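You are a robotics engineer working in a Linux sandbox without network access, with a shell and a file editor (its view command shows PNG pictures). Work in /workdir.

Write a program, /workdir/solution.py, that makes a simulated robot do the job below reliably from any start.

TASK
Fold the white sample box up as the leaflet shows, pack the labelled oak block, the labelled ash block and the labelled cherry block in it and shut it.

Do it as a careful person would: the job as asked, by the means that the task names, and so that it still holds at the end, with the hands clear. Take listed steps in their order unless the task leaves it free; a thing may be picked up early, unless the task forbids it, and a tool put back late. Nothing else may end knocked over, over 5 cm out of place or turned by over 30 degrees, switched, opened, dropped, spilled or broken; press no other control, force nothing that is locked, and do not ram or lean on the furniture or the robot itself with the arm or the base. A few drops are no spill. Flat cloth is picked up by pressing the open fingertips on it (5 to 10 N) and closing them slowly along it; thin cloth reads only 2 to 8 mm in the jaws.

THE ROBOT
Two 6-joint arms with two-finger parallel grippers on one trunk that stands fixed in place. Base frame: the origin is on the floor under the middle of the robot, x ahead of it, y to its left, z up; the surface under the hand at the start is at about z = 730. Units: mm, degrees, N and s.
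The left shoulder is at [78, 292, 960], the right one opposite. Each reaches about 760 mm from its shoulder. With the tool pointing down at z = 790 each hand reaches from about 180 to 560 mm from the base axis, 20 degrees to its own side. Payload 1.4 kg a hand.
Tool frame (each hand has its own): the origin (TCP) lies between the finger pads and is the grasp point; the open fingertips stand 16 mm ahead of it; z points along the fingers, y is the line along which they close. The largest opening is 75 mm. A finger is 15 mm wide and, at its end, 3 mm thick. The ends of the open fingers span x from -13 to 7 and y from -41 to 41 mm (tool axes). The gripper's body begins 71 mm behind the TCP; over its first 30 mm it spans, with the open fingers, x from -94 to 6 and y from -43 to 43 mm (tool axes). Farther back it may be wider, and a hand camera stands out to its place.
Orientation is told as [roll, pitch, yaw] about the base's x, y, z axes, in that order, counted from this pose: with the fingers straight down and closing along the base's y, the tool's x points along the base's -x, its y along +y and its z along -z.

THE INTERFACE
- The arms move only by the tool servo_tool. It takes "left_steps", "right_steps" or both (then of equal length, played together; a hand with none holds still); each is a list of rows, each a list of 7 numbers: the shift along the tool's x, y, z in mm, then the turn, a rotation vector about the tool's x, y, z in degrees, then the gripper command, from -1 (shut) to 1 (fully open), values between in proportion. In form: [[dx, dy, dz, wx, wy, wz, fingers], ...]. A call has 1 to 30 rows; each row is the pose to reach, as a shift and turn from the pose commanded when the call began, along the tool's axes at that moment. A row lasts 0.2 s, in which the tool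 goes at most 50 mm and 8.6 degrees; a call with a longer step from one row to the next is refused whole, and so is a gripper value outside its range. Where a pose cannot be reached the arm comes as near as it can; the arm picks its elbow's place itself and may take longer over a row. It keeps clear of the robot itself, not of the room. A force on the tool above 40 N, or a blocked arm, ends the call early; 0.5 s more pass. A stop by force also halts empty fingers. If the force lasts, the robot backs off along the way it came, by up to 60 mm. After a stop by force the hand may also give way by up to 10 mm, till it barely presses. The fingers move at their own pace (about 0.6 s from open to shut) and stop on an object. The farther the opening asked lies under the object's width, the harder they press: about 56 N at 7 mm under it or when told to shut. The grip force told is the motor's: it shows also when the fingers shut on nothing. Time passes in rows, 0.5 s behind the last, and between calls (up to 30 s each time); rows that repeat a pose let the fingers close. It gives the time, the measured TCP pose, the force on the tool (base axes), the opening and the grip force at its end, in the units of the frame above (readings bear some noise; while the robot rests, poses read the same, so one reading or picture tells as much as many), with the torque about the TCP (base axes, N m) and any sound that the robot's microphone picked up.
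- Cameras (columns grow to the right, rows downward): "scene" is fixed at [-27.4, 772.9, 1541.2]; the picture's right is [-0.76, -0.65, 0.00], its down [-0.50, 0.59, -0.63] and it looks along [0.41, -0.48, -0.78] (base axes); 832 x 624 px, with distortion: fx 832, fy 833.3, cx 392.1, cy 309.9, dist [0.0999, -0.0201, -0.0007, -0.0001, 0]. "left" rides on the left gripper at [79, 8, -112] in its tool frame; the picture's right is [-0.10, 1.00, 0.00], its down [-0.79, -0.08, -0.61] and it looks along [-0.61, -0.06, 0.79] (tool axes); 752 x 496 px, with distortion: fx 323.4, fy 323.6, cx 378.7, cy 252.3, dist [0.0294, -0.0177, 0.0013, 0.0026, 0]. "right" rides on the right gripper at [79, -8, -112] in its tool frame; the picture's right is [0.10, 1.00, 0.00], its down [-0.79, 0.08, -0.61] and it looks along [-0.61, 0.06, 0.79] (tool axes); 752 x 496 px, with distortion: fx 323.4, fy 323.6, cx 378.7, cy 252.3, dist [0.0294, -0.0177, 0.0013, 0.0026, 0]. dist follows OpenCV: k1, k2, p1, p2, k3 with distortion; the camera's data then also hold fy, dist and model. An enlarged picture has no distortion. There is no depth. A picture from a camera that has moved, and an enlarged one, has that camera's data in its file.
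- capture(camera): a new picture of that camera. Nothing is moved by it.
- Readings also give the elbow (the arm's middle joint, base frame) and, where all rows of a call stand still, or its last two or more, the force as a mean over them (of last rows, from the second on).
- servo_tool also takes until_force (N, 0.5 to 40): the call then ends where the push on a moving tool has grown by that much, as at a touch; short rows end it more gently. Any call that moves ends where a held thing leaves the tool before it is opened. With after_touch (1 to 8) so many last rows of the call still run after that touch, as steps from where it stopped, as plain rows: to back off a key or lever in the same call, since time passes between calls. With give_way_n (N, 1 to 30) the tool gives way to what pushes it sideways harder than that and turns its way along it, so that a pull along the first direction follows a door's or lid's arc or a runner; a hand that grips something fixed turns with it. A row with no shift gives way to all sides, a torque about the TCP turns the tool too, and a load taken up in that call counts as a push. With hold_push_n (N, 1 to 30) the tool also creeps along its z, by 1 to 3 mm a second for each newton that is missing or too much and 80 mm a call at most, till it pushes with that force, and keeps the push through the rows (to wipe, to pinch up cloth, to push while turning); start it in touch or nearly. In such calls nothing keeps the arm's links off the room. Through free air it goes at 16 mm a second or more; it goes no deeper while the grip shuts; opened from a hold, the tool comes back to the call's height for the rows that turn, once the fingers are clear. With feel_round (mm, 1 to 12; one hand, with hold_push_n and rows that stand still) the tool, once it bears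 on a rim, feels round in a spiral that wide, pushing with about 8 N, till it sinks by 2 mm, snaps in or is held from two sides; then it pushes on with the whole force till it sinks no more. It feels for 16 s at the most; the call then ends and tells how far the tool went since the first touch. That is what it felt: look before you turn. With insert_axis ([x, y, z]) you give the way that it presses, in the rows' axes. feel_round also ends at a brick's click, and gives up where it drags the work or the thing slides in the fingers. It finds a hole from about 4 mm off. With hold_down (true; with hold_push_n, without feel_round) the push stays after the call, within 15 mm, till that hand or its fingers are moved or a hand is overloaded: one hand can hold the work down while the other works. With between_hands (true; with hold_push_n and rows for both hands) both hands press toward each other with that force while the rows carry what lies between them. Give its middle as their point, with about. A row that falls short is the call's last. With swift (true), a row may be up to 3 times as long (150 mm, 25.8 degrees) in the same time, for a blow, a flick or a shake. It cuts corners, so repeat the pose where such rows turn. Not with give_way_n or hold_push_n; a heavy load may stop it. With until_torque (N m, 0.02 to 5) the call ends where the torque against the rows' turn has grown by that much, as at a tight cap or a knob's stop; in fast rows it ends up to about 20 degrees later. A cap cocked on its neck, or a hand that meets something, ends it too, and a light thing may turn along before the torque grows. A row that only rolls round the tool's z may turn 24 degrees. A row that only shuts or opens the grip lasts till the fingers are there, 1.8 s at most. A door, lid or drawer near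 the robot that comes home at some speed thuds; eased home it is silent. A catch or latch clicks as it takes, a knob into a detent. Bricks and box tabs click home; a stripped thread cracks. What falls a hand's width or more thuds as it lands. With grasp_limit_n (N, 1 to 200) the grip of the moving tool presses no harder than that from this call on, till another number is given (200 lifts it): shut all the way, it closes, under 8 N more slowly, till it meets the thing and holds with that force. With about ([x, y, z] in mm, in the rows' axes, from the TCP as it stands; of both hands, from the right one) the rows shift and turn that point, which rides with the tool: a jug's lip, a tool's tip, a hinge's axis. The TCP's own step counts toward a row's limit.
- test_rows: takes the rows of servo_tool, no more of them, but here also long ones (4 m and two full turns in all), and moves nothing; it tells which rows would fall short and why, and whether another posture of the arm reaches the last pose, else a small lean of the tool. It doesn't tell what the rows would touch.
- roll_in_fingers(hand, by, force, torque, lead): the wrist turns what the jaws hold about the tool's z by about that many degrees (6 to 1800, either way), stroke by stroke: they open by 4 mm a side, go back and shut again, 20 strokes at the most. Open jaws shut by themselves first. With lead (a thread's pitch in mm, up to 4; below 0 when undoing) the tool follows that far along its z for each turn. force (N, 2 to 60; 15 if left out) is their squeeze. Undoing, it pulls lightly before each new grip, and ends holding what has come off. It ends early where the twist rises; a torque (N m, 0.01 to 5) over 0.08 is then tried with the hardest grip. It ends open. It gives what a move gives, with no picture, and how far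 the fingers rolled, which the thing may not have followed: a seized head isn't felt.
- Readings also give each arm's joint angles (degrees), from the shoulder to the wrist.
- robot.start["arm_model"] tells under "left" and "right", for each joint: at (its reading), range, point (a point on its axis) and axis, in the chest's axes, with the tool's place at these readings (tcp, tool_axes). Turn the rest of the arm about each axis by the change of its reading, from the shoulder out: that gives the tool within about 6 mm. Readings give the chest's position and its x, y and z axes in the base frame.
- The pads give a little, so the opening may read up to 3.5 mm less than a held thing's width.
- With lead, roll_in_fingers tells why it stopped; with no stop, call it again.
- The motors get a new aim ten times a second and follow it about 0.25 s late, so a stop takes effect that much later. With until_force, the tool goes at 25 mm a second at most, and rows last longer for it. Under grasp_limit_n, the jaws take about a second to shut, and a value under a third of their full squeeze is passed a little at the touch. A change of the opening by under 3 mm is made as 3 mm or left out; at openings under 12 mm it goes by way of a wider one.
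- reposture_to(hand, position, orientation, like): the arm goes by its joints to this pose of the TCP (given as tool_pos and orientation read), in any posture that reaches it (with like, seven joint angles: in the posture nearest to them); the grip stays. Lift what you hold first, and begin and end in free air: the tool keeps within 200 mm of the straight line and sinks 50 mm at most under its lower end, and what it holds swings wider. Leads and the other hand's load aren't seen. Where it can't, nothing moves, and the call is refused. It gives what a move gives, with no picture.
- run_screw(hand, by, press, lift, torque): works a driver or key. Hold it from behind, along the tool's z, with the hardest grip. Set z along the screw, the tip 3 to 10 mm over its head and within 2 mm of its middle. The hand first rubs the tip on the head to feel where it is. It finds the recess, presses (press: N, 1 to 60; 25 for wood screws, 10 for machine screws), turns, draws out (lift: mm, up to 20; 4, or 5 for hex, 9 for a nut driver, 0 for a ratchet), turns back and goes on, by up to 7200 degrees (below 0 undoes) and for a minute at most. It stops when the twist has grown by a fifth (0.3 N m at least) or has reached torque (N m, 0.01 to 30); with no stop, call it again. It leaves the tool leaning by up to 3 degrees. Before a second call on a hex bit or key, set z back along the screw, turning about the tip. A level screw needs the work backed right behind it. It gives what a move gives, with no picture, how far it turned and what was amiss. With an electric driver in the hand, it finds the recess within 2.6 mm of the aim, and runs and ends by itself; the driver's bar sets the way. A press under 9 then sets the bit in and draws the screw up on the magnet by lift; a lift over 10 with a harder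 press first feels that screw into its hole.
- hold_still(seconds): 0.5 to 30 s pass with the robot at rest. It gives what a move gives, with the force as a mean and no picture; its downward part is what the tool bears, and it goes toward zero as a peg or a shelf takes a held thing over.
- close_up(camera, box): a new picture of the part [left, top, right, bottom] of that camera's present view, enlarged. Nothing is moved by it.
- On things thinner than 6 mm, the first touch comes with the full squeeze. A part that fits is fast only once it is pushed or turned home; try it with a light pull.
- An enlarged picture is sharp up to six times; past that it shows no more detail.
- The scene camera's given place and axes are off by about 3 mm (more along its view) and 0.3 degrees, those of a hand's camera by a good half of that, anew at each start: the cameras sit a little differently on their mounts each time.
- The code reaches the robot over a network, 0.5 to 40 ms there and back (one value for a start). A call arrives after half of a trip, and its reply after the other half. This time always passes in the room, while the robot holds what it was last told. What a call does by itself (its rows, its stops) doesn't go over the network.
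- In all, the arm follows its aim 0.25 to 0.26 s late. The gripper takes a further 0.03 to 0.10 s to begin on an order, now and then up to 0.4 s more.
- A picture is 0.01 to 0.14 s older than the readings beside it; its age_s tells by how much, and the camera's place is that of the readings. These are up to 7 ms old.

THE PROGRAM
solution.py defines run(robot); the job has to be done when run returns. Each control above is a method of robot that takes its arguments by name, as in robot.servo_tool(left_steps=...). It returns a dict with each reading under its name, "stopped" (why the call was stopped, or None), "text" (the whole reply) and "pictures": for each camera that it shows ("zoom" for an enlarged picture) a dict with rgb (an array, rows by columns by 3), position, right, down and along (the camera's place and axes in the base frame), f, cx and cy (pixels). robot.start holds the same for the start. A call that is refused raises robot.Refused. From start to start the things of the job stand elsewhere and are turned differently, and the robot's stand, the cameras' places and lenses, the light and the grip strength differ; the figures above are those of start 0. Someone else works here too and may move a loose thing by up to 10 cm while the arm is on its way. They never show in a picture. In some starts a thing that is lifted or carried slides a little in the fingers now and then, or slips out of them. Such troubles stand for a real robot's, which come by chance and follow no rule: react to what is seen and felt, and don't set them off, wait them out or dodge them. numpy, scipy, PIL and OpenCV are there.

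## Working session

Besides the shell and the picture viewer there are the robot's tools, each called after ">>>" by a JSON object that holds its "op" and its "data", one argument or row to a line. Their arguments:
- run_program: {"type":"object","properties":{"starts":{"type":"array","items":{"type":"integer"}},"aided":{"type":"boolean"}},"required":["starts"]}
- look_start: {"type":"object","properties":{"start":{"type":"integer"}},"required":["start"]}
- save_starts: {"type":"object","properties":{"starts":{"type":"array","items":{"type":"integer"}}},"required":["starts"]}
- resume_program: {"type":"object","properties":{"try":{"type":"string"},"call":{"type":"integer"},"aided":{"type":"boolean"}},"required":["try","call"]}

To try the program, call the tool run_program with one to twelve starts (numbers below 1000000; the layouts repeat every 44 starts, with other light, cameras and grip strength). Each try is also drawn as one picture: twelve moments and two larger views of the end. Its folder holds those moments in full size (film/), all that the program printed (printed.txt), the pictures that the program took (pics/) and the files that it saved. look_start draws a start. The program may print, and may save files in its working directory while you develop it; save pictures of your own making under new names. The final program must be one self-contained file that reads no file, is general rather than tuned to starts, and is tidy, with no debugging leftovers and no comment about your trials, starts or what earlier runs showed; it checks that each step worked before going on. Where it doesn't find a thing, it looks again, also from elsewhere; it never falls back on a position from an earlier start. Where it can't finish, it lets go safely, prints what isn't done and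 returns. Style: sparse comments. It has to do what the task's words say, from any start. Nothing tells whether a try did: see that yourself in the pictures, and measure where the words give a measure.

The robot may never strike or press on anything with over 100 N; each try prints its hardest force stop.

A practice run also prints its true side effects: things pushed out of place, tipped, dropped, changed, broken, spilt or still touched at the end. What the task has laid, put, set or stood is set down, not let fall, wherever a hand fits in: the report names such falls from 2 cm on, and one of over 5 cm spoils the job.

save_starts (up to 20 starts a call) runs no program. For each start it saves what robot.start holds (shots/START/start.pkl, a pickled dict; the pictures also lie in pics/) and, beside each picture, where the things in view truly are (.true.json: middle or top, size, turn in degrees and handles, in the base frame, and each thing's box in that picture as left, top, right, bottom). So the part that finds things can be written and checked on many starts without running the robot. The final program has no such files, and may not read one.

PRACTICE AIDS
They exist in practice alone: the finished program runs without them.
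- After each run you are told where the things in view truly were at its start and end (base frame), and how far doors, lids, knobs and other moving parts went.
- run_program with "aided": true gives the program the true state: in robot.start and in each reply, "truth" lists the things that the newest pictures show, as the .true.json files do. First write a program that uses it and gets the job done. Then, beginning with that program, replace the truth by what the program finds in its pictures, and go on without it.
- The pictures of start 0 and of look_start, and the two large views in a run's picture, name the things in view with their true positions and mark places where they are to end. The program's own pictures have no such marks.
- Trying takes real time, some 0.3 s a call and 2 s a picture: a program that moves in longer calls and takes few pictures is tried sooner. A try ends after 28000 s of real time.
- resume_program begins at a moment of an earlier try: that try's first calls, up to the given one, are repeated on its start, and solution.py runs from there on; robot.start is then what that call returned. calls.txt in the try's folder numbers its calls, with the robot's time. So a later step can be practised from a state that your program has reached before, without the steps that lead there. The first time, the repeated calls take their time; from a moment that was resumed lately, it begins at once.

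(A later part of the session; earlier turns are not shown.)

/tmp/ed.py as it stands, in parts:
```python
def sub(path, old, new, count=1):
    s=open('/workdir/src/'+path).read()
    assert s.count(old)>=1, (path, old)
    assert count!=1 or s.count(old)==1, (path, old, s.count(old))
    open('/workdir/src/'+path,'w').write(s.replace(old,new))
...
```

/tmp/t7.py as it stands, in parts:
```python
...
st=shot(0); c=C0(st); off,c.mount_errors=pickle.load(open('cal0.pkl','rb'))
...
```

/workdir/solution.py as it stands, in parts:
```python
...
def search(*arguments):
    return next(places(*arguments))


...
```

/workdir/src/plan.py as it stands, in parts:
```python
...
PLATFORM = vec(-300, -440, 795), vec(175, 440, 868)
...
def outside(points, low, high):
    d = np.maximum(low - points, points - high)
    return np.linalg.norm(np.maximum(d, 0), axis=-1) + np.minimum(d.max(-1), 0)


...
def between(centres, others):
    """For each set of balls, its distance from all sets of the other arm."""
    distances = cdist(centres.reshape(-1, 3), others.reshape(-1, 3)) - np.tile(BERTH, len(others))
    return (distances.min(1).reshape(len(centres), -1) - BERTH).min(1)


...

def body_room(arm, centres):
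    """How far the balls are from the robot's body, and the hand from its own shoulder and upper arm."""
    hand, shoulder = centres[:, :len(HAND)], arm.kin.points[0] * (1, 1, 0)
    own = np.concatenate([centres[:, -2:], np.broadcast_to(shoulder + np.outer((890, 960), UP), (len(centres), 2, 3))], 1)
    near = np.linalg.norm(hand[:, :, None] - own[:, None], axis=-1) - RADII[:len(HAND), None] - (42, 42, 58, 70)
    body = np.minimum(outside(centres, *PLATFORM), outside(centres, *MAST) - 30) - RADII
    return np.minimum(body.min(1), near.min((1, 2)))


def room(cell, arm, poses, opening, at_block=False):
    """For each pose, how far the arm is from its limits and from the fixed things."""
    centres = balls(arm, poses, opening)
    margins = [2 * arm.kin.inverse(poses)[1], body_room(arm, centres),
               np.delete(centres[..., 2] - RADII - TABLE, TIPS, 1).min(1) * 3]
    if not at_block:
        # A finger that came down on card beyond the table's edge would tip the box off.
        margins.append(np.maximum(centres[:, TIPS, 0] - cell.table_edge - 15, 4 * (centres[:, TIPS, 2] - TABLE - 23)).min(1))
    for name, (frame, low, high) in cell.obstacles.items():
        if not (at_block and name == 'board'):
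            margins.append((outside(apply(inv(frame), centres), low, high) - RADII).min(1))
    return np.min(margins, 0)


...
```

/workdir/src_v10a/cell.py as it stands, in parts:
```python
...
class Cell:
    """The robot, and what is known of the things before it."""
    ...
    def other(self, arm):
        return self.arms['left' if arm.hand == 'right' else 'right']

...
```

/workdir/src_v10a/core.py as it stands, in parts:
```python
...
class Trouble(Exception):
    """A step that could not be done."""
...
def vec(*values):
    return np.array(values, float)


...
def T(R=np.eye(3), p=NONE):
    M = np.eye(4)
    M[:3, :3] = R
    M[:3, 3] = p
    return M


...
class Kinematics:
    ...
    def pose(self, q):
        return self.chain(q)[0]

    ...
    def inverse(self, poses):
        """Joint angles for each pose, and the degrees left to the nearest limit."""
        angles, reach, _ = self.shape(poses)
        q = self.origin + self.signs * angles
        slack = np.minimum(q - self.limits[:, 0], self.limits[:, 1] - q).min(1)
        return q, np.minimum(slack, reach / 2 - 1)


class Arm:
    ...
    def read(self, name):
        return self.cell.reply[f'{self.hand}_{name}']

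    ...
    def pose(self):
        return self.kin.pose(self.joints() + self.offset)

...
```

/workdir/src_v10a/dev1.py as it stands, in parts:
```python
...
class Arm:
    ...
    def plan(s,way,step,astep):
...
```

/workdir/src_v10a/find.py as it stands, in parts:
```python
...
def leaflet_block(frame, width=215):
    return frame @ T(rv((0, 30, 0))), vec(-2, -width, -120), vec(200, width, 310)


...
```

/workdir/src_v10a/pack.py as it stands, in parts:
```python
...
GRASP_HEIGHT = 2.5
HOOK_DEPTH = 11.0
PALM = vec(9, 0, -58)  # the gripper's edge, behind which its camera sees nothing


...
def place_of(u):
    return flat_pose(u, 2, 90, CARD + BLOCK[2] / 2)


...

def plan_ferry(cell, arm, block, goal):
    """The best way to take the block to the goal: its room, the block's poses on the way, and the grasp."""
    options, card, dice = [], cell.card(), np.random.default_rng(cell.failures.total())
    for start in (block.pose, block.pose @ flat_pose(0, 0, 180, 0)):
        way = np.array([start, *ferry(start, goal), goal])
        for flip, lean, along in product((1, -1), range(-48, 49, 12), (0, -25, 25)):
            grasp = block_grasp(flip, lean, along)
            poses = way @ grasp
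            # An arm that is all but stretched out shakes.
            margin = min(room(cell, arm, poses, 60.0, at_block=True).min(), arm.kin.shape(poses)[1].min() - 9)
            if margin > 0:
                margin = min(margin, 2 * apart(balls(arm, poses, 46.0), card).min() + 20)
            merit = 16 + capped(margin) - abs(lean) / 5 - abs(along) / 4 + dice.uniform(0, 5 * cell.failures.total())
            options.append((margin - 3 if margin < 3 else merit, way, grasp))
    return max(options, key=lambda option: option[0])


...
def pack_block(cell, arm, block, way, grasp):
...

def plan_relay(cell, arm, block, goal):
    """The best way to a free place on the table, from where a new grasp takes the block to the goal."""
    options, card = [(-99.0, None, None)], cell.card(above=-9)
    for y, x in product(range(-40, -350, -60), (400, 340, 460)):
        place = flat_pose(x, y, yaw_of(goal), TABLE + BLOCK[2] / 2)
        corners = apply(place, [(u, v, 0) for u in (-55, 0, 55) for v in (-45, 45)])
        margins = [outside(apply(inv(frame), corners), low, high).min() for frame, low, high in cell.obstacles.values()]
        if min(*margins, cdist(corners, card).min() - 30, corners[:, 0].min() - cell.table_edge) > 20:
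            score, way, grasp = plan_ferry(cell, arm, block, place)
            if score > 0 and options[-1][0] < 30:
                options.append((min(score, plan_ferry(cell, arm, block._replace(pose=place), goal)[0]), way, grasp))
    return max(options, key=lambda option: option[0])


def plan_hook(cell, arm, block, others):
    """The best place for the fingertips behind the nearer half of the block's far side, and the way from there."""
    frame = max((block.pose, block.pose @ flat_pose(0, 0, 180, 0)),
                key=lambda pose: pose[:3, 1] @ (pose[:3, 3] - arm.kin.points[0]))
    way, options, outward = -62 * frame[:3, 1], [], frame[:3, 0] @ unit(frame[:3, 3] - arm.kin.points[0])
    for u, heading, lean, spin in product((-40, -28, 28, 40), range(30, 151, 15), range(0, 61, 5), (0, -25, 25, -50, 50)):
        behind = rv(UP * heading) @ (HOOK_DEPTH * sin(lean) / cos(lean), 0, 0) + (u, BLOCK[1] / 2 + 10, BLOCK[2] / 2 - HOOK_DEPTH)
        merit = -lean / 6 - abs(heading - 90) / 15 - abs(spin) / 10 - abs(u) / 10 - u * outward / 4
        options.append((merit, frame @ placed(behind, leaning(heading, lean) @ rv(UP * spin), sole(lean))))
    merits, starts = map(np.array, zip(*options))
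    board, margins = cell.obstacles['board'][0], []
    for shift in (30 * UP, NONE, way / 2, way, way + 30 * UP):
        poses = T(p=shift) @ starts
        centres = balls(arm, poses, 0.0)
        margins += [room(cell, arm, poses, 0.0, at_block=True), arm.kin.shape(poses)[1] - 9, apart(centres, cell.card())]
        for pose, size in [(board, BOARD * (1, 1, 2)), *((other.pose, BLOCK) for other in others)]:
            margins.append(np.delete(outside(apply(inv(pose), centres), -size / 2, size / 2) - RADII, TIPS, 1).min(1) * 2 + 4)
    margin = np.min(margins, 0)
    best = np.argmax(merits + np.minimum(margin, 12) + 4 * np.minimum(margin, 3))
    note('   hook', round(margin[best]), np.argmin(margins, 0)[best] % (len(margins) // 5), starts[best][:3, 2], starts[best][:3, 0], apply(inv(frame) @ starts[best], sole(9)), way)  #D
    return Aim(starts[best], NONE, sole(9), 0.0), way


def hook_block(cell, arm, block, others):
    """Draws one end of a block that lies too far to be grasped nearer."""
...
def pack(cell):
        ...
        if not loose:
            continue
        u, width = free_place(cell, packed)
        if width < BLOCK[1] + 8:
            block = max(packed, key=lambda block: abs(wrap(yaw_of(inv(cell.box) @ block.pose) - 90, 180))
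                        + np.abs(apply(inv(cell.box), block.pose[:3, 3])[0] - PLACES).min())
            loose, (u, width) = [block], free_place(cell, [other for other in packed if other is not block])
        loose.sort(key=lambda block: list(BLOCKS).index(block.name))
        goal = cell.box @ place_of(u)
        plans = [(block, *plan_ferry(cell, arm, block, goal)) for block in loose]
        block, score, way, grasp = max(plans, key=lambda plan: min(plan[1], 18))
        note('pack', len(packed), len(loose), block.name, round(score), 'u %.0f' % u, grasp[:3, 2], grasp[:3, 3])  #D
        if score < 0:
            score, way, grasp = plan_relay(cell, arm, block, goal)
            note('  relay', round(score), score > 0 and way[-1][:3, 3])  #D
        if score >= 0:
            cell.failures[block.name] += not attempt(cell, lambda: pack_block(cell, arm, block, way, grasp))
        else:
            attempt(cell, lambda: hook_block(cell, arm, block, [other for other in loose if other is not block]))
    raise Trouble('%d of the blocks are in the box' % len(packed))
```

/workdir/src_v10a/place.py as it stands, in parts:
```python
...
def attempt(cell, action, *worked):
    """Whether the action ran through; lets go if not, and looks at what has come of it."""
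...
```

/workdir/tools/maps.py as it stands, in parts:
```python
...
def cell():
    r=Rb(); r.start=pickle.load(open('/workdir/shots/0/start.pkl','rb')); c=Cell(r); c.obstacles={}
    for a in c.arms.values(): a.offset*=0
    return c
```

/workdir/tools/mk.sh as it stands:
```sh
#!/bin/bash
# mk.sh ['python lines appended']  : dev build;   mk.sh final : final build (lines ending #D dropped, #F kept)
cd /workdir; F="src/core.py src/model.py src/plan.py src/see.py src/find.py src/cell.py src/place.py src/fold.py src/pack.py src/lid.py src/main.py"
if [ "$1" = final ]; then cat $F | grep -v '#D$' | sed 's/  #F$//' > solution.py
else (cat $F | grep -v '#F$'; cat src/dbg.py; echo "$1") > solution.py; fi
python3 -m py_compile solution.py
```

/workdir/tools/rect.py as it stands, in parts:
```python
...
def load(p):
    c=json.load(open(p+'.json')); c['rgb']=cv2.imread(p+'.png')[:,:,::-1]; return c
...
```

```bash
cd /workdir; cp -r src src_v10b; python - <<'E'
exec(open('/workdir/tools/ed.py').read())
sub('plan.py','def body_room(arm, centres):','def body_room(arm, centres, leeway=0.0):')
sub('plan.py','np.minimum(outside(centres, *PLATFORM), outside','np.minimum(outside(centres, *PLATFORM) + leeway, outside')
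sub('plan.py','def room(cell, arm, poses, opening, at_block=False):','def room(cell, arm, poses, opening, at_block=False, leeway=0.0):')
sub('plan.py','margins = [2 * arm.kin.inverse(poses)[1], body_room(arm, centres),','margins = [2 * arm.kin.inverse(poses)[1], body_room(arm, centres, leeway),')
sub('pack.py','def plan_ferry(cell, arm, block, goal):','def plan_ferry(cell, arm, block, goal, leeway=0.0):')
sub('pack.py','room(cell, arm, poses, 60.0, at_block=True).min(), arm.kin.shape','room(cell, arm, poses, 60.0, True, leeway).min(), arm.kin.shape')
sub('pack.py','def plan_relay(cell, arm, block, goal):','def plan_relay(cell, arm, block, goal, leeway):')
sub('pack.py','score, way, grasp = plan_ferry(cell, arm, block, place)','score, way, grasp = plan_ferry(cell, arm, block, place, leeway)')
sub('pack.py','''def plan_hook(cell''','''def plan_move(cell, arm, blocks, goal):
    """Which block to take next and how. Close to the body, the berth kept from it is given up bit by bit."""
    for leeway in range(0, 41, 8):
        plans = [(block, *plan_ferry(cell, arm, block, goal, leeway)) for block in blocks]
        block, score, way, grasp = max(plans, key=lambda plan: min(plan[1], 18))
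        if score < 0:
            score, way, grasp = plan_relay(cell, arm, block, goal, leeway)
        note('  plan', block.name, leeway, round(score), score >= 0 and (way[-1][:3, 3], grasp[:3, 2], grasp[:3, 3]))  #D
        if score >= 0 or min(other.pose[0, 3] for other in blocks) > NEAR:
            break
    return block, way if score >= 0 else None, grasp


def plan_hook(cell''')
between('pack.py','''        goal = cell.box @ place_of(u)
''','''    raise Trouble('%d of the blocks''','''        note('pack', len(packed), len(loose), 'u %.0f' % u)  #D
        block, way, grasp = plan_move(cell, arm, loose, cell.box @ place_of(u))
        if way is not None:
            cell.failures[block.name] += not attempt(cell, lambda: pack_block(cell, arm, block, way, grasp))
        elif block.pose[0, 3] > NEAR:
            attempt(cell, lambda: hook_block(cell, arm, block, [other for other in loose if other is not block]))
''')
sub('pack.py','HOOK_DEPTH = 11.0\n','HOOK_DEPTH = 11.0\nNEAR = 330.0  # up to this x, it is the body that hinders a grasp, not the reach\n')
E
cat tools/ed.py; tail -32 src/pack.py; tools/mk.sh
cat > /tmp/nb.py <<'E'
exec(open('/workdir/tools/env.py').read())
import types
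old=pickle.load(open('/workdir/runs/098_start81/ck.pkl','rb')); st=pickle.loads(old['ck'][937])
c=Cell(types.SimpleNamespace(start=old['start'])); vars(c).update(st['cell'])
for h,a in c.arms.items(): vars(a).update(st['arms'][h])
arm=c.arms['right']
Blk=namedtuple('Blk','name pose')
got=[]
def note(*a): got.append(a)
for lay in (35,28,3,37,7,29):
    B=LAY[lay]['blocks']; name=min(B,key=lambda k:B[k][0,3])
    c.obstacles={'leaflet':leaflet_block(LAY[lay]['leaflet']),'board':(LAY[lay]['board'],vec(-70,-125,-12),vec(70,125,30))}
    for dx in (10,0,-10,-20,-30):
        t=time.time(); b,way,g=plan_move(c,arm,[Blk(name,T(p=(dx,0,0))@B[name])],c.box@place_of(0))
        print(lay,dx,got[-1][2:4],way is not None and (way[-1][:2,3].round(),g[:3,2].round(2),g[0,3].round()),'%.1fs'%(time.time()-t))
E
python /tmp/nb.py
```

```text
def sub(path, old, new, count=1):
    s=open('/workdir/src/'+path).read()
    assert s.count(old)>=1, (path, old)
    assert count!=1 or s.count(old)==1, (path, old, s.count(old))
    open('/workdir/src/'+path,'w').write(s.replace(old,new))
def between(path, a, b, new):
    s=open('/workdir/src/'+path).read()
    assert s.count(a)==1, (path, a, s.count(a))
    i=s.index(a); j=s.index(b,i) if b else len(s)
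    open('/workdir/src/'+path,'w').write(s[:i]+new+s[j:])
    spans = sorted((u.min(), u.max()) for block in packed
                   for u in [apply(inv(cell.box) @ block.pose, [(x, y, 0) for x in (-55, 55) for y in (-21, 21)])[:, 0]])
    ends = [-85.0, *np.ravel(spans), 85.0]
    low, high = max(zip(ends[::2], ends[1::2]), key=lambda pair: pair[1] - pair[0])
    return PLACES[0] if high == 85 and low < 24 else PLACES[1] if low == -85 and high > -24 else (low + high) / 2, high - low


def pack(cell):
    arm = cell.arms['right']
    packing = Job(cell, [Put(cell, arm, flip, lean) for flip in (1, -1) for lean in (12, 24)])
    cell.failures.clear()
    arrange(cell, Both(packing, Both(lifting(cell), Shutting(cell))), 6.0)
    for _ in range(16):
        checkpoint(cell)  #D
        packed, loose = take_stock(cell)
        if len(packed) >= len(BLOCKS):
            return
        if not loose:
            continue
        u, width = free_place(cell, packed)
        if width < BLOCK[1] + 8:
            block = max(packed, key=lambda block: abs(wrap(yaw_of(inv(cell.box) @ block.pose) - 90, 180))
                        + np.abs(apply(inv(cell.box), block.pose[:3, 3])[0] - PLACES).min())
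            loose, (u, width) = [block], free_place(cell, [other for other in packed if other is not block])
        loose.sort(key=lambda block: list(BLOCKS).index(block.name))
        note('pack', len(packed), len(loose), 'u %.0f' % u)  #D
        block, way, grasp = plan_move(cell, arm, loose, cell.box @ place_of(u))
        if way is not None:
            cell.failures[block.name] += not attempt(cell, lambda: pack_block(cell, arm, block, way, grasp))
        elif block.pose[0, 3] > NEAR:
            attempt(cell, lambda: hook_block(cell, arm, block, [other for other in loose if other is not block]))
    raise Trouble('%d of the blocks are in the box' % len(packed))
35 10 (0, 28) (array([ 460., -160.]), array([-0.2,  0. , -1. ]), np.float64(-1.0)) 0.3s
35 0 (0, 24) (array([ 460., -160.]), array([-0.2,  0. , -1. ]), np.float64(24.0)) 0.2s
35 -10 (0, 20) (array([ 460., -160.]), array([ 0.4, -0. , -0.9]), np.float64(-28.0)) 0.2s
35 -20 (0, 12) (array([ 460., -160.]), array([ 0.4, -0. , -0.9]), np.float64(-28.0)) 0.2s
35 -30 (8, 10) (array([ 460., -160.]), array([ 0.4, -0. , -0.9]), np.float64(-28.0)) 0.4s
28 10 (0, 39) (array([ 460., -340.]), array([ 0.2, -0. , -1. ]), np.float64(1.0)) 0.3s
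28 0 (0, 37) (array([ 460., -340.]), array([ 0.4, -0. , -0.9]), np.float64(-3.0)) 0.3s
28 -10 (0, 28) (array([ 460., -340.]), array([ 0.2, -0. , -1. ]), np.float64(-24.0)) 0.3s
28 -20 (0, 23) (array([ 460., -340.]), array([ 0.4, -0. , -0.9]), np.float64(-28.0)) 0.2s
28 -30 (0, 12) (array([ 460., -340.]), array([ 0.4, -0. , -0.9]), np.float64(-28.0)) 0.2s
3 10 (0, 36) (array([ 400., -160.]), array([-0.2,  0. , -1. ]), np.float64(-1.0)) 0.9s
3 0 (0, 30) (array([ 400., -160.]), array([-0.2,  0. , -1. ]), np.float64(-1.0)) 0.9s
3 -10 (0, 28) (array([ 400., -160.]), array([-0.2,  0. , -1. ]), np.float64(24.0)) 1.7s
3 -20 (0, 27) (array([ 400., -160.]), array([-0.2,  0. , -1. ]), np.float64(-1.0)) 1.6s
3 -30 (0, 27) (array([ 400., -160.]), array([-0.2,  0. , -1. ]), np.float64(-1.0)) 1.6s
37 10 (0, 35) (array([391.,  78.]), array([ 0.4,  0. , -0.9]), np.float64(-0.0)) 0.1s
37 0 (0, 25) (array([391.,  78.]), array([ 0.2,  0. , -1. ]), np.float64(4.0)) 0.1s
37 -10 (0, 14) (array([391.,  78.]), array([ 0.7,  0. , -0.7]), np.float64(-7.0)) 0.1s
37 -20 (0, 7) (array([ 400., -280.]), array([ 0.6, -0. , -0.8]), np.float64(-31.0)) 1.1s
37 -30 (16, 10) (array([391.,  78.]), array([ 0.7,  0. , -0.7]), np.float64(-7.0)) 1.2s
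7 10 (0, 19) (array([391.,  78.]), array([ 0.2,  0. , -1. ]), np.float64(4.0)) 0.1s
7 0 (0, 39) (array([ 460., -340.]), array([ 0.2, -0. , -1. ]), np.float64(1.0)) 0.3s
7 -10 (0, 39) (array([ 460., -340.]), array([ 0.2, -0. , -1. ]), np.float64(1.0)) 0.3s
7 -20 (0, 38) (array([ 460., -340.]), array([ 0.4, -0. , -0.9]), np.float64(-3.0)) 0.3s
7 -30 (0, 38) (array([ 460., -340.]), array([ 0.4, -0. , -0.9]), np.float64(-3.0)) 0.3s
29 10 (0, 39) (array([391.,  78.]), array([ 0.4,  0. , -0.9]), np.float64(-0.0)) 0.1s
29 0 (0, 38) (array([391.,  78.]), array([ 0.4,  0. , -0.9]), np.float64(-0.0)) 0.1s
29 -10 (0, 38) (array([391.,  78.]), array([ 0.4,  0. , -0.9]), np.float64(-0.0)) 0.1s
29 -20 (0, 30) (array([391.,  78.]), array([ 0.2,  0. , -1. ]), np.float64(4.0)) 0.1s
29 -30 (0, 19) (array([391.,  78.]), array([ 0.2,  0. , -1. ]), np.float64(4.0)) 0.1s
```

```bash
cd /workdir
tools/mk.sh 'RESUME=("098_start81",937); STOP=7'; sed -n 65,94p src/dbg.py
```

```text
def begin(robot,steps):
    global SPY,RESUME
    SPY=Spy(robot)
    if isinstance(RESUME,list):
        def off(r):
            L=[x for x in pickle.load(open(f'/workdir/runs/{r[0]}/log.pkl','rb')) if x['n']<=r[1] and 'time' in x]; return abs(L[-1]['time']-robot.start['time'])+np.abs(np.subtract(L[-1]['right_tool_pos'],robot.start['right_tool_pos'])).sum()
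        RESUME=min(RESUME,key=off)
    if RESUME:
        old=pickle.load(open(f'/workdir/runs/{RESUME[0]}/ck.pkl','rb')); SPY.start=old['start']; SPY.n=RESUME[1]; SPY.ck={k:v for k,v in old['ck'].items() if k<=SPY.n}; st=pickle.loads(old['ck'][SPY.n])
    c=SPY.cell=Cell(SPY)
    if RESUME:
        vars(c).update(st['cell']); steps=steps[RESUME[2] if len(RESUME)>2 else -st['step']:]
        for h,a in c.arms.items(): vars(a).update(st['arms'][h])
    if STOP: steps=steps[:len(steps)-(len(STEPS)-STOP)]
    return c,steps
def finish(c):
    peek(c); note('END t%.0f cpu%.0f wall%.0f mem%d'%(SPY.t,time.process_time(),time.time()-T0,resource.getrusage(0).ru_maxrss/1000))
_run=run
def run(robot):
    try: _run(robot)
    except Exception: note(traceback.format_exc()); print(traceback.format_exc()[-600:])
    finally:
        pickle.dump(SPY.log,open('log.pkl','wb')); pickle.dump(dict(start=SPY.start,ck=SPY.ck),open('ck.pkl','wb'))
RESUME=None; STOP=0; LIMIT=0; ABORTS={}; TRUST=False
def sabotage(height):
    if not ABORTS or getattr(SPY.cell,'spoilt',0): return
    p=np.array(SPY.start['left_tool_pos']); k=min(ABORTS,key=lambda k:np.abs(p[:2]-k).sum())
    if height<ABORTS[k]: SPY.cell.spoilt=1; raise Trouble('ABORT at %.0f'%height)
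def trust(c):
    if TRUST and SPY.aided and c.failures: c.angles.update({n:SPY.ang[n] for n in family('front')})
```

>>> {"op": "resume_program", "data": {
  "try": "098_start81",
  "call": 937,
  "aided": true
}}

```text
start 81: the program ran to its end; ended at 1649 s after 40 calls; force stops 0; side effects: none; picture: runs/099_start81/film.png
truly, at the start (base frame, mm): white sample box middle [410.0, 167.0, 731.0], turned 21.0 degrees; labelled oak block middle [251.0, -125.0, 751.0], turned -85.0 degrees; white sample box inside top [409.0, 169.0, 733.0], turned 21.0 degrees; labelled ash block middle [330.0, -118.0, 751.0], turned -85.0 degrees; labelled cherry block middle [410.0, -110.0, 751.0], turned -85.0 degrees; order board middle [330.0, -118.0, 736.0], turned -85.0 degrees; white sample box left side middle [297.0, 124.0, 731.0], turned to 0.0 degrees (shut 90.0, open 0.0); white sample box back wall middle [370.0, 270.0, 731.0], turned to -0.0 degrees (shut 90.0, open 0.0); white sample box front wall middle [450.0, 64.0, 731.0], turned to -0.0 degrees (shut 90.0, open 0.0); white sample box left back ear middle [258.0, 226.0, 731.0], turned to 0.0 degrees (shut 90.0, open 0.0); white sample box left front ear middle [338.0, 19.0, 731.0], turned to -0.0 degrees (shut 90.0, open 0.0); white sample box wall top middle [460.0, 38.0, 731.0], turned to -0.0 degrees (shut 90.0, open 0.0); white sample box right side middle [523.0, 210.0, 731.0], turned to 0.0 degrees (shut 90.0, open 0.0); white sample box inner wall middle [469.0, 13.0, 731.0], turned to 0.0 degrees (shut 90.0, open 0.0); white sample box right back ear middle [483.0, 313.0, 731.0], turned to 0.0 degrees (shut 90.0, open 0.0); white sample box right front ear middle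 [563.0, 105.0, 731.0], turned to -0.0 degrees (shut 90.0, open 0.0)
truly, at the end (base frame, mm): white sample box middle [395.0, 68.0, 731.0], turned -16.0 degrees; labelled oak block middle [406.0, 84.0, 742.0], turned -105.0 degrees; white sample box inside top [395.0, 70.0, 733.0], turned -16.0 degrees; labelled ash block middle [455.0, 66.0, 742.0], turned -103.0 degrees; labelled cherry block middle [350.0, 95.0, 742.0], turned -107.0 degrees; white sample box left lid wing middle [350.0, 309.0, 740.0], turned to 28.1 degrees (shut 90.0, open 0.0); white sample box lid flap middle [479.0, 368.0, 745.0], turned to 44.6 degrees (shut 90.0, open 0.0); white sample box lid middle [453.0, 276.0, 731.0], turned to -0.0 degrees (shut 90.0, open 0.0); white sample box left back ear middle [350.0, 166.0, 756.0], turned to 92.7 degrees (shut 90.0, open 0.0); white sample box back wall middle [425.0, 175.0, 731.0], turned to 0.0 degrees (shut 90.0, open 0.0); white sample box right lid wing middle [552.0, 252.0, 748.0], turned to 60.2 degrees (shut 90.0, open 0.0); order board middle [330.0, -119.0, 736.0], turned -85.0 degrees; white sample box left side middle [302.0, 95.0, 756.0], turned to 89.2 degrees (shut 90.0, open 0.0); white sample box right back ear middle [484.0, 130.0, 755.0], turned to 89.6 degrees (shut 90.0, open 0.0); box leaflet middle [709.0, 301.0, 863.0], turned -86.0 degrees; white sample box wall top middle [372.0, -12.0, 780.0], turned to 89.0 degrees (shut 90.0, open 0.0)
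truly, parts that move: white sample box left side turns from 90 (shut) to 0 (open) degrees: 0 at the start, 0 to 140.7 on the way, 89.2 at the end; white sample box back wall turns from 90 (shut) to 0 (open) degrees: -0 at the start, -1.4 to 0.6 on the way, 0 at the end; white sample box front wall turns from 90 (shut) to 0 (open) degrees: -0 at the start, -2.1 to 91.7 on the way, 89.4 at the end; white sample box left back ear turns from 90 (shut) to 0 (open) degrees: 0 at the start, -10 to 164.2 on the way, 92.7 at the end; white sample box left front ear turns from 90 (shut) to 0 (open) degrees: -0 at the start, -9.8 to 130.5 on the way, 89.6 at the end; white sample box wall top turns from 90 (shut) to 0 (open) degrees: -0 at the start, -1.3 to 90.4 on the way, 89 at the end; white sample box right side turns from 90 (shut) to 0 (open) degrees: 0 at the start, 0 to 143 on the way, 90 at the end; white sample box inner wall turns from 90 (shut) to 0 (open) degrees: 0 at the start, 0 to 118.5 on the way, 90.2 at the end
The box is folded, packed and shut.
```

```bash
cd /workdir; python tools/brief.py 099_start81 | cut -c1-260 | head -20; tools/mk.sh final; python - <<'E'
import ast,re
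s=open('/workdir/solution.py').read(); t=ast.parse(s)
names=[n.name for n in ast.walk(t) if isinstance(n,(ast.FunctionDef,ast.ClassDef))]
names+=[x.id for n in t.body if isinstance(n,ast.Assign) for g in n.targets for x in ast.walk(g) if isinstance(x,ast.Name)]
print('unused',[n for n in set(names) if len(re.findall(r'\b'+n+r'\b',s))<2 and not n.startswith('__')])
print('long',[(i+1,len(l)) for i,l in enumerate(s.split('\n')) if len(l)>130])
print('lines',s.count('\n'), [w for w in ('note(','SPY','open(','pickle','#D','#F','truth','traceback') if re.search(r'(?<![A-Za-z_])'+re.escape(w),s)])
import builtins
defined=set(dir(builtins))|set(names)|{a.asname or a.name.split('.')[0] for n in ast.walk(t) if isinstance(n,(ast.Import,ast.ImportFrom)) for a in n.names}
defined|={x.id for x in ast.walk(t) if isinstance(x,ast.Name) and isinstance(x.ctx,ast.Store)}|{a.arg for a in ast.walk(t) if isinstance(a,ast.arg)}|{h.name for h in ast.walk(t) if isinstance(h,ast.ExceptHandler)}
print('undefined',{x.id for x in ast.walk(t) if isinstance(x,ast.Name) and x.id not in defined})
E
```

```text
937 == packing the blocks t0 cpu2 wall1904 
937 Put R [1,24] s11 at [390 76 -17] 
943 pack 2 1 u 0 plan oak 0 -99 False; plan oak 8 4 (array()); held 41.4 36.9; label 38; 
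959 slide p4 [-1.2 -3.8 -0 ] [389.1 77 811.8] {'name': 'labelled oak block', 'centre': [400, 78, 808], 'size': [110, 42, 18], 'yaw': -105, 'tilt': 2, 'foot_top_z': [797, 819]} >  p9 tuck=45 wing+=60 
977 END t1649 cpu8 wall1984 mem216
unused []
long []
lines 2805 []
undefined set()
```

>>> {"op": "run_program", "data": {
  "starts": [1000,1001,1002,1003,1004,1005,1006,1007,1008,1009,1010,1011]
}}

```text
start 1000: the program ran to its end; ended at 1630 s after 942 calls; force stops 0; side effects: none; picture: runs/100_start1000/film.png
truly, at the start (base frame, mm): white sample box middle [484.0, 106.0, 731.0], turned 10.0 degrees; labelled oak block middle [470.0, -177.0, 751.0], turned 160.0 degrees; white sample box inside top [484.0, 108.0, 733.0], turned 10.0 degrees; labelled ash block middle [443.0, -252.0, 751.0], turned 160.0 degrees; labelled cherry block middle [416.0, -328.0, 751.0], turned 160.0 degrees; order board middle [443.0, -252.0, 736.0], turned 160.0 degrees; white sample box left side middle [365.0, 86.0, 731.0], turned to 0.0 degrees (shut 90.0, open 0.0); white sample box left front ear middle [384.0, -25.0, 731.0], turned to -0.0 degrees (shut 90.0, open 0.0); white sample box left back ear middle [347.0, 195.0, 731.0], turned to 0.0 degrees (shut 90.0, open 0.0); white sample box front wall middle [503.0, -3.0, 731.0], turned to -0.0 degrees (shut 90.0, open 0.0); white sample box back wall middle [466.0, 216.0, 731.0], turned to -0.0 degrees (shut 90.0, open 0.0); white sample box wall top middle [508.0, -30.0, 731.0], turned to -0.0 degrees (shut 90.0, open 0.0); white sample box inner wall middle [512.0, -56.0, 731.0], turned to 0.0 degrees (shut 90.0, open 0.0); white sample box left lid wing middle [339.0, 304.0, 731.0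], turned to 0.0 degrees (shut 90.0, open 0.0); white sample box lid middle [448.0, 320.0, 731.0], turned to 0.0 degrees (shut 90.0, open 0.0); white sample box right side middle [603.0, 127.0, 731.0], turned to 0.0 degrees (shut 90.0, open 0.0)
truly, at the end (base frame, mm): white sample box middle [370.0, 105.0, 731.0], turned -12.0 degrees; white sample box left back ear middle [319.0, 199.0, 756.0], turned to 93.0 degrees (shut 90.0, open 0.0); white sample box back wall middle [388.0, 189.0, 756.0], turned to 90.6 degrees (shut 90.0, open 0.0); order board middle [443.0, -252.0, 736.0], turned 160.0 degrees; white sample box lid middle [371.0, 109.0, 776.0], turned to 92.1 degrees (shut 90.0, open 0.0); white sample box left lid wing middle [280.0, 126.0, 757.0], turned to 87.8 degrees (shut 90.0, open 0.0); white sample box left side middle [276.0, 125.0, 756.0], turned to 89.6 degrees (shut 90.0, open 0.0); white sample box right lid wing middle [461.0, 87.0, 757.0], turned to 87.8 degrees (shut 90.0, open 0.0); white sample box right side middle [465.0, 84.0, 756.0], turned to 89.7 degrees (shut 90.0, open 0.0); white sample box wall top middle [352.0, 23.0, 780.0], turned to 82.4 degrees (shut 90.0, open 0.0); white sample box lid flap middle [355.0, 35.0, 753.0], turned to 102.7 degrees (shut 90.0, open 0.0); white sample box inner wall middle [353.0, 27.0, 757.0], turned to 96.7 degrees (shut 90.0, open 0.0)
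truly, parts that move: white sample box left side turns from 90 (shut) to 0 (open) degrees: 0 at the start, 0 to 139.5 on the way, 89.6 at the end; white sample box left front ear turns from 90 (shut) to 0 (open) degrees: -0 at the start, -7.2 to 131.1 on the way, 89.6 at the end; white sample box left back ear turns from 90 (shut) to 0 (open) degrees: 0 at the start, -7.5 to 164.5 on the way, 93 at the end; white sample box front wall turns from 90 (shut) to 0 (open) degrees: -0 at the start, -1.4 to 91.8 on the way, 89.4 at the end; white sample box back wall turns from 90 (shut) to 0 (open) degrees: -0 at the start, -1.5 to 90.7 on the way, 90.6 at the end; white sample box wall top turns from 90 (shut) to 0 (open) degrees: -0 at the start, -0.2 to 87.3 on the way, 82.4 at the end; white sample box inner wall turns from 90 (shut) to 0 (open) degrees: 0 at the start, 0 to 122.3 on the way, 96.7 at the end; white sample box left lid wing turns from 90 (shut) to 0 (open) degrees: 0 at the start, 0 to 107.7 on the way, 87.8 at the end
The box is folded, packed and shut.

start 1001: the program ran to its end; ended at 2111 s after 1182 calls; force stops 1, the hardest at 40 N; side effects: none; picture: runs/100_start1001/film.png
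truly, at the start (base frame, mm): white sample box middle [347.0, 243.0, 731.0], turned -17.0 degrees; labelled oak block middle [458.0, -194.0, 751.0], turned 61.0 degrees; white sample box inside top [347.0, 245.0, 733.0], turned -17.0 degrees; labelled ash block middle [388.0, -156.0, 751.0], turned 61.0 degrees; labelled cherry block middle [317.0, -118.0, 751.0], turned 61.0 degrees; white sample box front wall middle [315.0, 137.0, 731.0], turned to -0.0 degrees (shut 90.0, open 0.0); white sample box wall top middle [307.0, 111.0, 731.0], turned to -0.0 degrees (shut 90.0, open 0.0); white sample box inner wall middle [299.0, 85.0, 731.0], turned to 0.0 degrees (shut 90.0, open 0.0); white sample box right front ear middle [430.0, 101.0, 731.0], turned to -0.0 degrees (shut 90.0, open 0.0); white sample box right side middle [462.0, 209.0, 731.0], turned to 0.0 degrees (shut 90.0, open 0.0); white sample box left front ear middle [199.0, 170.0, 731.0], turned to -0.0 degrees (shut 90.0, open 0.0); white sample box left side middle [231.0, 278.0, 731.0], turned to 0.0 degrees (shut 90.0, open 0.0); white sample box back wall middle [379.0, 349.0, 731.0], turned to -0.0 degrees (shut 90.0, open 0.0); white sample box right back ear middle [494.0, 314.0, 731.0], turned to 0.0 degrees (shut 90.0, open 0.0); white sample box left back ear middle [263.0, 383.0, 731.0], turned to 0.0 degrees (shut 90.0, open 0.0); box leaflet middle [676.0, 174.0, 863.0], turned -83.0 degrees
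truly, at the end (base frame, mm): white sample box middle [348.0, 127.0, 731.0], turned -6.0 degrees; white sample box left back ear middle [288.0, 216.0, 756.0], turned to 92.2 degrees (shut 90.0, open 0.0); white sample box back wall middle [358.0, 212.0, 756.0], turned to 90.5 degrees (shut 90.0, open 0.0); white sample box lid middle [349.0, 131.0, 776.0], turned to 92.2 degrees (shut 90.0, open 0.0); order board middle [388.0, -156.0, 736.0], turned 61.0 degrees; white sample box left lid wing middle [256.0, 139.0, 757.0], turned to 87.8 degrees (shut 90.0, open 0.0); white sample box left side middle [252.0, 137.0, 756.0], turned to 89.6 degrees (shut 90.0, open 0.0); white sample box right side middle [444.0, 116.0, 756.0], turned to 89.5 degrees (shut 90.0, open 0.0); white sample box wall top middle [339.0, 44.0, 780.0], turned to 89.2 degrees (shut 90.0, open 0.0); white sample box lid flap middle [340.0, 56.0, 753.0], turned to 102.6 degrees (shut 90.0, open 0.0); white sample box inner wall middle [339.0, 47.0, 756.0], turned to 90.0 degrees (shut 90.0, open 0.0); white sample box front wall middle [338.0, 40.0, 756.0], turned to 89.4 degrees (shut 90.0, open 0.0)
truly, parts that move: white sample box front wall turns from 90 (shut) to 0 (open) degrees: -0 at the start, -1.2 to 91.7 on the way, 89.4 at the end; white sample box wall top turns from 90 (shut) to 0 (open) degrees: -0 at the start, -0.8 to 92.7 on the way, 89.2 at the end; white sample box inner wall turns from 90 (shut) to 0 (open) degrees: 0 at the start, 0 to 109.8 on the way, 90 at the end; white sample box right front ear turns from 90 (shut) to 0 (open) degrees: -0 at the start, -16.5 to 132.1 on the way, 89.6 at the end; white sample box right side turns from 90 (shut) to 0 (open) degrees: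 0 at the start, 0 to 143.6 on the way, 89.5 at the end; white sample box left front ear turns from 90 (shut) to 0 (open) degrees: -0 at the start, -8.6 to 131.6 on the way, 89.6 at the end; white sample box left side turns from 90 (shut) to 0 (open) degrees: 0 at the start, 0 to 140.2 on the way, 89.6 at the end; white sample box back wall turns from 90 (shut) to 0 (open) degrees: -0 at the start, -1.5 to 90.6 on the way, 90.5 at the end
The box is folded, packed and shut.

start 1002: the program ran to its end; ended at 2229 s after 1204 calls; force stops 1, the hardest at 40 N; side effects: none; picture: runs/100_start1002/film.png
truly, at the start (base frame, mm): white sample box middle [367.0, 235.0, 731.0], turned -1.0 degrees; labelled oak block middle [445.0, -156.0, 751.0], turned -92.0 degrees; white sample box inside top [367.0, 237.0, 733.0], turned -1.0 degrees; labelled ash block middle [525.0, -159.0, 751.0], turned -92.0 degrees; labelled cherry block middle [605.0, -161.0, 751.0], turned -92.0 degrees; white sample box left front ear middle [244.0, 126.0, 731.0], turned to -0.0 degrees (shut 90.0, open 0.0); white sample box front wall middle [364.0, 125.0, 731.0], turned to -0.0 degrees (shut 90.0, open 0.0); white sample box wall top middle [363.0, 97.0, 731.0], turned to -0.0 degrees (shut 90.0, open 0.0); white sample box left side middle [246.0, 238.0, 731.0], turned to 0.0 degrees (shut 90.0, open 0.0); white sample box inner wall middle [363.0, 70.0, 731.0], turned to 0.0 degrees (shut 90.0, open 0.0); white sample box right front ear middle [485.0, 120.0, 731.0], turned to -0.0 degrees (shut 90.0, open 0.0); white sample box left back ear middle [249.0, 349.0, 731.0], turned to 0.0 degrees (shut 90.0, open 0.0); white sample box back wall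 middle [370.0, 346.0, 731.0], turned to -0.0 degrees (shut 90.0, open 0.0); white sample box right side middle [488.0, 232.0, 731.0], turned to 0.0 degrees (shut 90.0, open 0.0); white sample box right back ear middle [490.0, 342.0, 731.0], turned to 0.0 degrees (shut 90.0, open 0.0); white sample box left lid wing middle [262.0, 458.0, 731.0], turned to 0.0 degrees (shut 90.0, open 0.0)
truly, at the end (base frame, mm): white sample box middle [429.0, 30.0, 731.0], turned -14.0 degrees; white sample box left back ear middle [382.0, 126.0, 756.0], turned to 92.7 degrees (shut 90.0, open 0.0); white sample box back wall middle [451.0, 114.0, 756.0], turned to 90.5 degrees (shut 90.0, open 0.0); order board middle [526.0, -162.0, 736.0], turned -91.0 degrees; white sample box left lid wing middle [340.0, 55.0, 757.0], turned to 87.8 degrees (shut 90.0, open 0.0); white sample box wall top middle [409.0, -51.0, 780.0], turned to 88.9 degrees (shut 90.0, open 0.0); white sample box left side middle [336.0, 54.0, 756.0], turned to 89.6 degrees (shut 90.0, open 0.0); white sample box front wall middle [408.0, -54.0, 756.0], turned to 89.4 degrees (shut 90.0, open 0.0); white sample box lid middle [430.0, 34.0, 776.0], turned to 92.2 degrees (shut 90.0, open 0.0); white sample box inner wall middle [410.0, -47.0, 756.0], turned to 90.2 degrees (shut 90.0, open 0.0)
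truly, parts that move: white sample box left front ear turns from 90 (shut) to 0 (open) degrees: -0 at the start, -9.7 to 131.1 on the way, 89.6 at the end; white sample box front wall turns from 90 (shut) to 0 (open) degrees: -0 at the start, -2.3 to 92 on the way, 89.4 at the end; white sample box wall top turns from 90 (shut) to 0 (open) degrees: -0 at the start, -0.3 to 95.9 on the way, 88.9 at the end; white sample box left side turns from 90 (shut) to 0 (open) degrees: 0 at the start, 0 to 140.7 on the way, 89.6 at the end; white sample box inner wall turns from 90 (shut) to 0 (open) degrees: 0 at the start, 0 to 110 on the way, 90.2 at the end; white sample box right front ear turns from 90 (shut) to 0 (open) degrees: -0 at the start, -19.3 to 128.1 on the way, 89.6 at the end; white sample box left back ear turns from 90 (shut) to 0 (open) degrees: 0 at the start, -10 to 164.2 on the way, 92.7 at the end; white sample box back wall turns from 90 (shut) to 0 (open) degrees: -0 at the start, -1.5 to 90.6 on the way, 90.5 at the end
The box is folded, packed and shut.

start 1003: the program ran to its end; ended at 2501 s after 1407 calls; force stops 0; side effects: none; picture: runs/100_start1003/film.png
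truly, at the start (base frame, mm): white sample box middle [278.0, 134.0, 731.0], turned 27.0 degrees; labelled oak block middle [216.0, -195.0, 751.0], turned -132.0 degrees; white sample box inside top [277.0, 136.0, 733.0], turned 27.0 degrees; labelled ash block middle [275.0, -248.0, 751.0], turned -132.0 degrees; labelled cherry block middle [335.0, -302.0, 751.0], turned -132.0 degrees; white sample box front wall middle [329.0, 36.0, 731.0], turned to -0.0 degrees (shut 90.0, open 0.0); white sample box wall top middle [341.0, 12.0, 731.0], turned to -0.0 degrees (shut 90.0, open 0.0); white sample box left front ear middle [223.0, -21.0, 731.0], turned to -0.0 degrees (shut 90.0, open 0.0); white sample box inner wall middle [354.0, -12.0, 731.0], turned to -0.0 degrees (shut 90.0, open 0.0); white sample box left side middle [171.0, 79.0, 731.0], turned to 0.0 degrees (shut 90.0, open 0.0); white sample box right front ear middle [437.0, 90.0, 731.0], turned to -0.0 degrees (shut 90.0, open 0.0); white sample box right side middle [385.0, 190.0, 731.0], turned to 0.0 degrees (shut 90.0, open 0.0); order board middle [275.0, -248.0, 736.0], turned -132.0 degrees; white sample box back wall middle [227.0, 233.0, 731.0], turned to -0.0 degrees (shut 90.0, open 0.0); white sample box right back ear middle [334.0, 288.0, 731.0], turned to 0.0 degrees (shut 90.0, open 0.0); white sample box lid middle [178.0, 326.0, 731.0], turned to -0.0 degrees (shut 90.0, open 0.0)
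truly, at the end (base frame, mm): white sample box middle [342.0, 90.0, 731.0], turned -16.0 degrees; white sample box left back ear middle [299.0, 188.0, 756.0], turned to 92.5 degrees (shut 90.0, open 0.0); order board middle [275.0, -248.0, 736.0], turned -132.0 degrees; white sample box back wall middle [367.0, 172.0, 756.0], turned to 90.6 degrees (shut 90.0, open 0.0); white sample box right back ear middle [432.0, 148.0, 755.0], turned to 93.6 degrees (shut 90.0, open 0.0); white sample box lid middle [344.0, 94.0, 776.0], turned to 92.1 degrees (shut 90.0, open 0.0); white sample box left lid wing middle [254.0, 118.0, 757.0], turned to 87.8 degrees (shut 90.0, open 0.0); white sample box left side middle [250.0, 117.0, 756.0], turned to 89.6 degrees (shut 90.0, open 0.0); white sample box right lid wing middle [432.0, 66.0, 757.0], turned to 87.8 degrees (shut 90.0, open 0.0); white sample box right side middle [435.0, 63.0, 756.0], turned to 90.0 degrees (shut 90.0, open 0.0); box leaflet middle [668.0, 199.0, 863.0], turned -80.0 degrees; white sample box wall top middle [319.0, 9.0, 780.0], turned to 87.4 degrees (shut 90.0, open 0.0)
truly, parts that move: white sample box front wall turns from 90 (shut) to 0 (open) degrees: -0 at the start, -2.6 to 92.2 on the way, 89.4 at the end; white sample box wall top turns from 90 (shut) to 0 (open) degrees: -0 at the start, -0.7 to 92.2 on the way, 87.4 at the end; white sample box left front ear turns from 90 (shut) to 0 (open) degrees: -0 at the start, -10.7 to 131.1 on the way, 89.6 at the end; white sample box inner wall turns from 90 (shut) to 0 (open) degrees: -0 at the start, -0 to 109.2 on the way, 91.7 at the end; white sample box left side turns from 90 (shut) to 0 (open) degrees: 0 at the start, 0 to 141.2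 on the way, 89.6 at the end; white sample box right front ear turns from 90 (shut) to 0 (open) degrees: -0 at the start, -14.2 to 131.5 on the way, 89.6 at the end; white sample box right side turns from 90 (shut) to 0 (open) degrees: 0 at the start, 0 to 142.8 on the way, 90 at the end; white sample box back wall turns from 90 (shut) to 0 (open) degrees: -0 at the start, -0.8 to 90.7 on the way, 90.6 at the end
The box is folded, packed and shut.

start 1004: the program ran to its end; ended at 1771 s after 989 calls; force stops 0; side effects: none; picture: runs/100_start1004/film.png
truly, at the start (base frame, mm): white sample box middle [493.0, 214.0, 731.0], turned 5.0 degrees; labelled oak block middle [510.0, -85.0, 751.0], turned -150.0 degrees; white sample box inside top [493.0, 215.0, 733.0], turned 5.0 degrees; labelled ash block middle [550.0, -154.0, 751.0], turned -150.0 degrees; labelled cherry block middle [590.0, -223.0, 751.0], turned -150.0 degrees; white sample box left side middle [372.0, 204.0, 731.0], turned to 0.0 degrees (shut 90.0, open 0.0); white sample box left front ear middle [382.0, 92.0, 731.0], turned to -0.0 degrees (shut 90.0, open 0.0); white sample box left back ear middle [364.0, 314.0, 731.0], turned to 0.0 degrees (shut 90.0, open 0.0); white sample box front wall middle [502.0, 103.0, 731.0], turned to -0.0 degrees (shut 90.0, open 0.0); white sample box wall top middle [504.0, 76.0, 731.0], turned to -0.0 degrees (shut 90.0, open 0.0); white sample box inner wall middle [506.0, 49.0, 731.0], turned to 0.0 degrees (shut 90.0, open 0.0); white sample box back wall middle [484.0, 324.0, 731.0], turned to -0.0 degrees (shut 90.0, open 0.0); white sample box left lid wing middle [365.0, 424.0, 731.0], turned to 0.0 degrees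 (shut 90.0, open 0.0); white sample box right side middle [613.0, 223.0, 731.0], turned to 0.0 degrees (shut 90.0, open 0.0); white sample box right front ear middle [622.0, 111.0, 731.0], turned to -0.0 degrees (shut 90.0, open 0.0); white sample box lid middle [476.0, 429.0, 731.0], turned to 0.0 degrees (shut 90.0, open 0.0)
truly, at the end (base frame, mm): white sample box middle [363.0, 85.0, 731.0], turned -9.0 degrees; white sample box left back ear middle [307.0, 177.0, 756.0], turned to 92.1 degrees (shut 90.0, open 0.0); white sample box back wall middle [377.0, 171.0, 756.0], turned to 90.6 degrees (shut 90.0, open 0.0); white sample box lid middle [364.0, 90.0, 776.0], turned to 92.1 degrees (shut 90.0, open 0.0); white sample box left lid wing middle [272.0, 102.0, 757.0], turned to 87.8 degrees (shut 90.0, open 0.0); white sample box left side middle [268.0, 100.0, 756.0], turned to 89.6 degrees (shut 90.0, open 0.0); white sample box right lid wing middle [455.0, 73.0, 757.0], turned to 87.8 degrees (shut 90.0, open 0.0); order board middle [550.0, -154.0, 736.0], turned -150.0 degrees; white sample box right side middle [459.0, 70.0, 756.0], turned to 89.6 degrees (shut 90.0, open 0.0)
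truly, parts that move: white sample box left side turns from 90 (shut) to 0 (open) degrees: 0 at the start, 0 to 141.4 on the way, 89.6 at the end; white sample box left front ear turns from 90 (shut) to 0 (open) degrees: -0 at the start, -11.1 to 131.1 on the way, 89.6 at the end; white sample box left back ear turns from 90 (shut) to 0 (open) degrees: 0 at the start, -11.4 to 164.4 on the way, 92.1 at the end; white sample box front wall turns from 90 (shut) to 0 (open) degrees: -0 at the start, -3.8 to 91.7 on the way, 89.4 at the end; white sample box wall top turns from 90 (shut) to 0 (open) degrees: -0 at the start, -0.5 to 90.1 on the way, 84.4 at the end; white sample box inner wall turns from 90 (shut) to 0 (open) degrees: 0 at the start, 0 to 120.8 on the way, 94.7 at the end; white sample box back wall turns from 90 (shut) to 0 (open) degrees: -0 at the start, -1.5 to 90.6 on the way, 90.6 at the end; white sample box left lid wing turns from 90 (shut) to 0 (open) degrees: 0 at the start, 0 to 105.3 on the way, 87.8 at the end
The box is folded, packed and shut.

start 1005: the program ran to its end; ended at 1889 s after 1088 calls; force stops 0; side effects: none; picture: runs/100_start1005/film.png
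truly, at the start (base frame, mm): white sample box middle [410.0, 167.0, 731.0], turned 21.0 degrees; labelled oak block middle [251.0, -125.0, 751.0], turned -85.0 degrees; white sample box inside top [409.0, 169.0, 733.0], turned 21.0 degrees; labelled ash block middle [330.0, -118.0, 751.0], turned -85.0 degrees; labelled cherry block middle [410.0, -110.0, 751.0], turned -85.0 degrees; white sample box left side middle [297.0, 124.0, 731.0], turned to 0.0 degrees (shut 90.0, open 0.0); white sample box back wall middle [370.0, 270.0, 731.0], turned to -0.0 degrees (shut 90.0, open 0.0); white sample box front wall middle [450.0, 64.0, 731.0], turned to -0.0 degrees (shut 90.0, open 0.0); white sample box left back ear middle [258.0, 226.0, 731.0], turned to 0.0 degrees (shut 90.0, open 0.0); white sample box left front ear middle [338.0, 19.0, 731.0], turned to -0.0 degrees (shut 90.0, open 0.0); white sample box wall top middle [460.0, 38.0, 731.0], turned to -0.0 degrees (shut 90.0, open 0.0); white sample box right side middle [523.0, 210.0, 731.0], turned to 0.0 degrees (shut 90.0, open 0.0); order board middle [330.0, -118.0, 736.0], turned -85.0 degrees; white sample box inner wall middle [469.0, 13.0, 731.0], turned to 0.0 degrees (shut 90.0, open 0.0); white sample box right back ear middle [483.0, 313.0, 731.0], turned to 0.0 degrees (shut 90.0, open 0.0); white sample box right front ear middle [563.0, 105.0, 731.0], turned to -0.0 degrees (shut 90.0, open 0.0)
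truly, at the end (base frame, mm): white sample box middle [359.0, 123.0, 731.0], turned -21.0 degrees; white sample box inside top [360.0, 124.0, 733.0], turned -21.0 degrees; white sample box left back ear middle [324.0, 225.0, 756.0], turned to 92.4 degrees (shut 90.0, open 0.0); white sample box back wall middle [391.0, 203.0, 756.0], turned to 90.5 degrees (shut 90.0, open 0.0); white sample box left lid wing middle [274.0, 158.0, 757.0], turned to 87.8 degrees (shut 90.0, open 0.0); white sample box lid middle [361.0, 127.0, 776.0], turned to 92.2 degrees (shut 90.0, open 0.0); white sample box left side middle [269.0, 158.0, 756.0], turned to 89.6 degrees (shut 90.0, open 0.0); order board middle [332.0, -118.0, 736.0], turned -85.0 degrees; white sample box right lid wing middle [447.0, 91.0, 757.0], turned to 87.8 degrees (shut 90.0, open 0.0); white sample box wall top middle [329.0, 45.0, 780.0], turned to 84.0 degrees (shut 90.0, open 0.0); white sample box right side middle [449.0, 88.0, 756.0], turned to 89.7 degrees (shut 90.0, open 0.0); white sample box lid flap middle [333.0, 56.0, 753.0], turned to 102.6 degrees (shut 90.0, open 0.0); white sample box inner wall middle [330.0, 48.0, 757.0], turned to 95.1 degrees (shut 90.0, open 0.0); white sample box front wall middle [328.0, 42.0, 756.0], turned to 89.4 degrees (shut 90.0, open 0.0); box leaflet middle [711.0, 300.0, 863.0], turned -86.0 degrees
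truly, parts that move: white sample box left side turns from 90 (shut) to 0 (open) degrees: 0 at the start, 0 to 140.7 on the way, 89.6 at the end; white sample box back wall turns from 90 (shut) to 0 (open) degrees: -0 at the start, -1.4 to 90.5 on the way, 90.5 at the end; white sample box front wall turns from 90 (shut) to 0 (open) degrees: -0 at the start, -3 to 91.6 on the way, 89.4 at the end; white sample box left back ear turns from 90 (shut) to 0 (open) degrees: 0 at the start, -10 to 164.5 on the way, 92.4 at the end; white sample box left front ear turns from 90 (shut) to 0 (open) degrees: -0 at the start, -9.7 to 130.8 on the way, 89.6 at the end; white sample box wall top turns from 90 (shut) to 0 (open) degrees: -0 at the start, -1 to 90.1 on the way, 84 at the end; white sample box right side turns from 90 (shut) to 0 (open) degrees: 0 at the start, 0 to 142.9 on the way, 89.7 at the end; white sample box inner wall turns from 90 (shut) to 0 (open) degrees: 0 at the start, 0 to 122 on the way, 95.1 at the end
The box is folded, packed and shut.

start 1006: the program ran to its end; ended at 1706 s after 1007 calls; force stops 0; side effects: none; picture: runs/100_start1006/film.png
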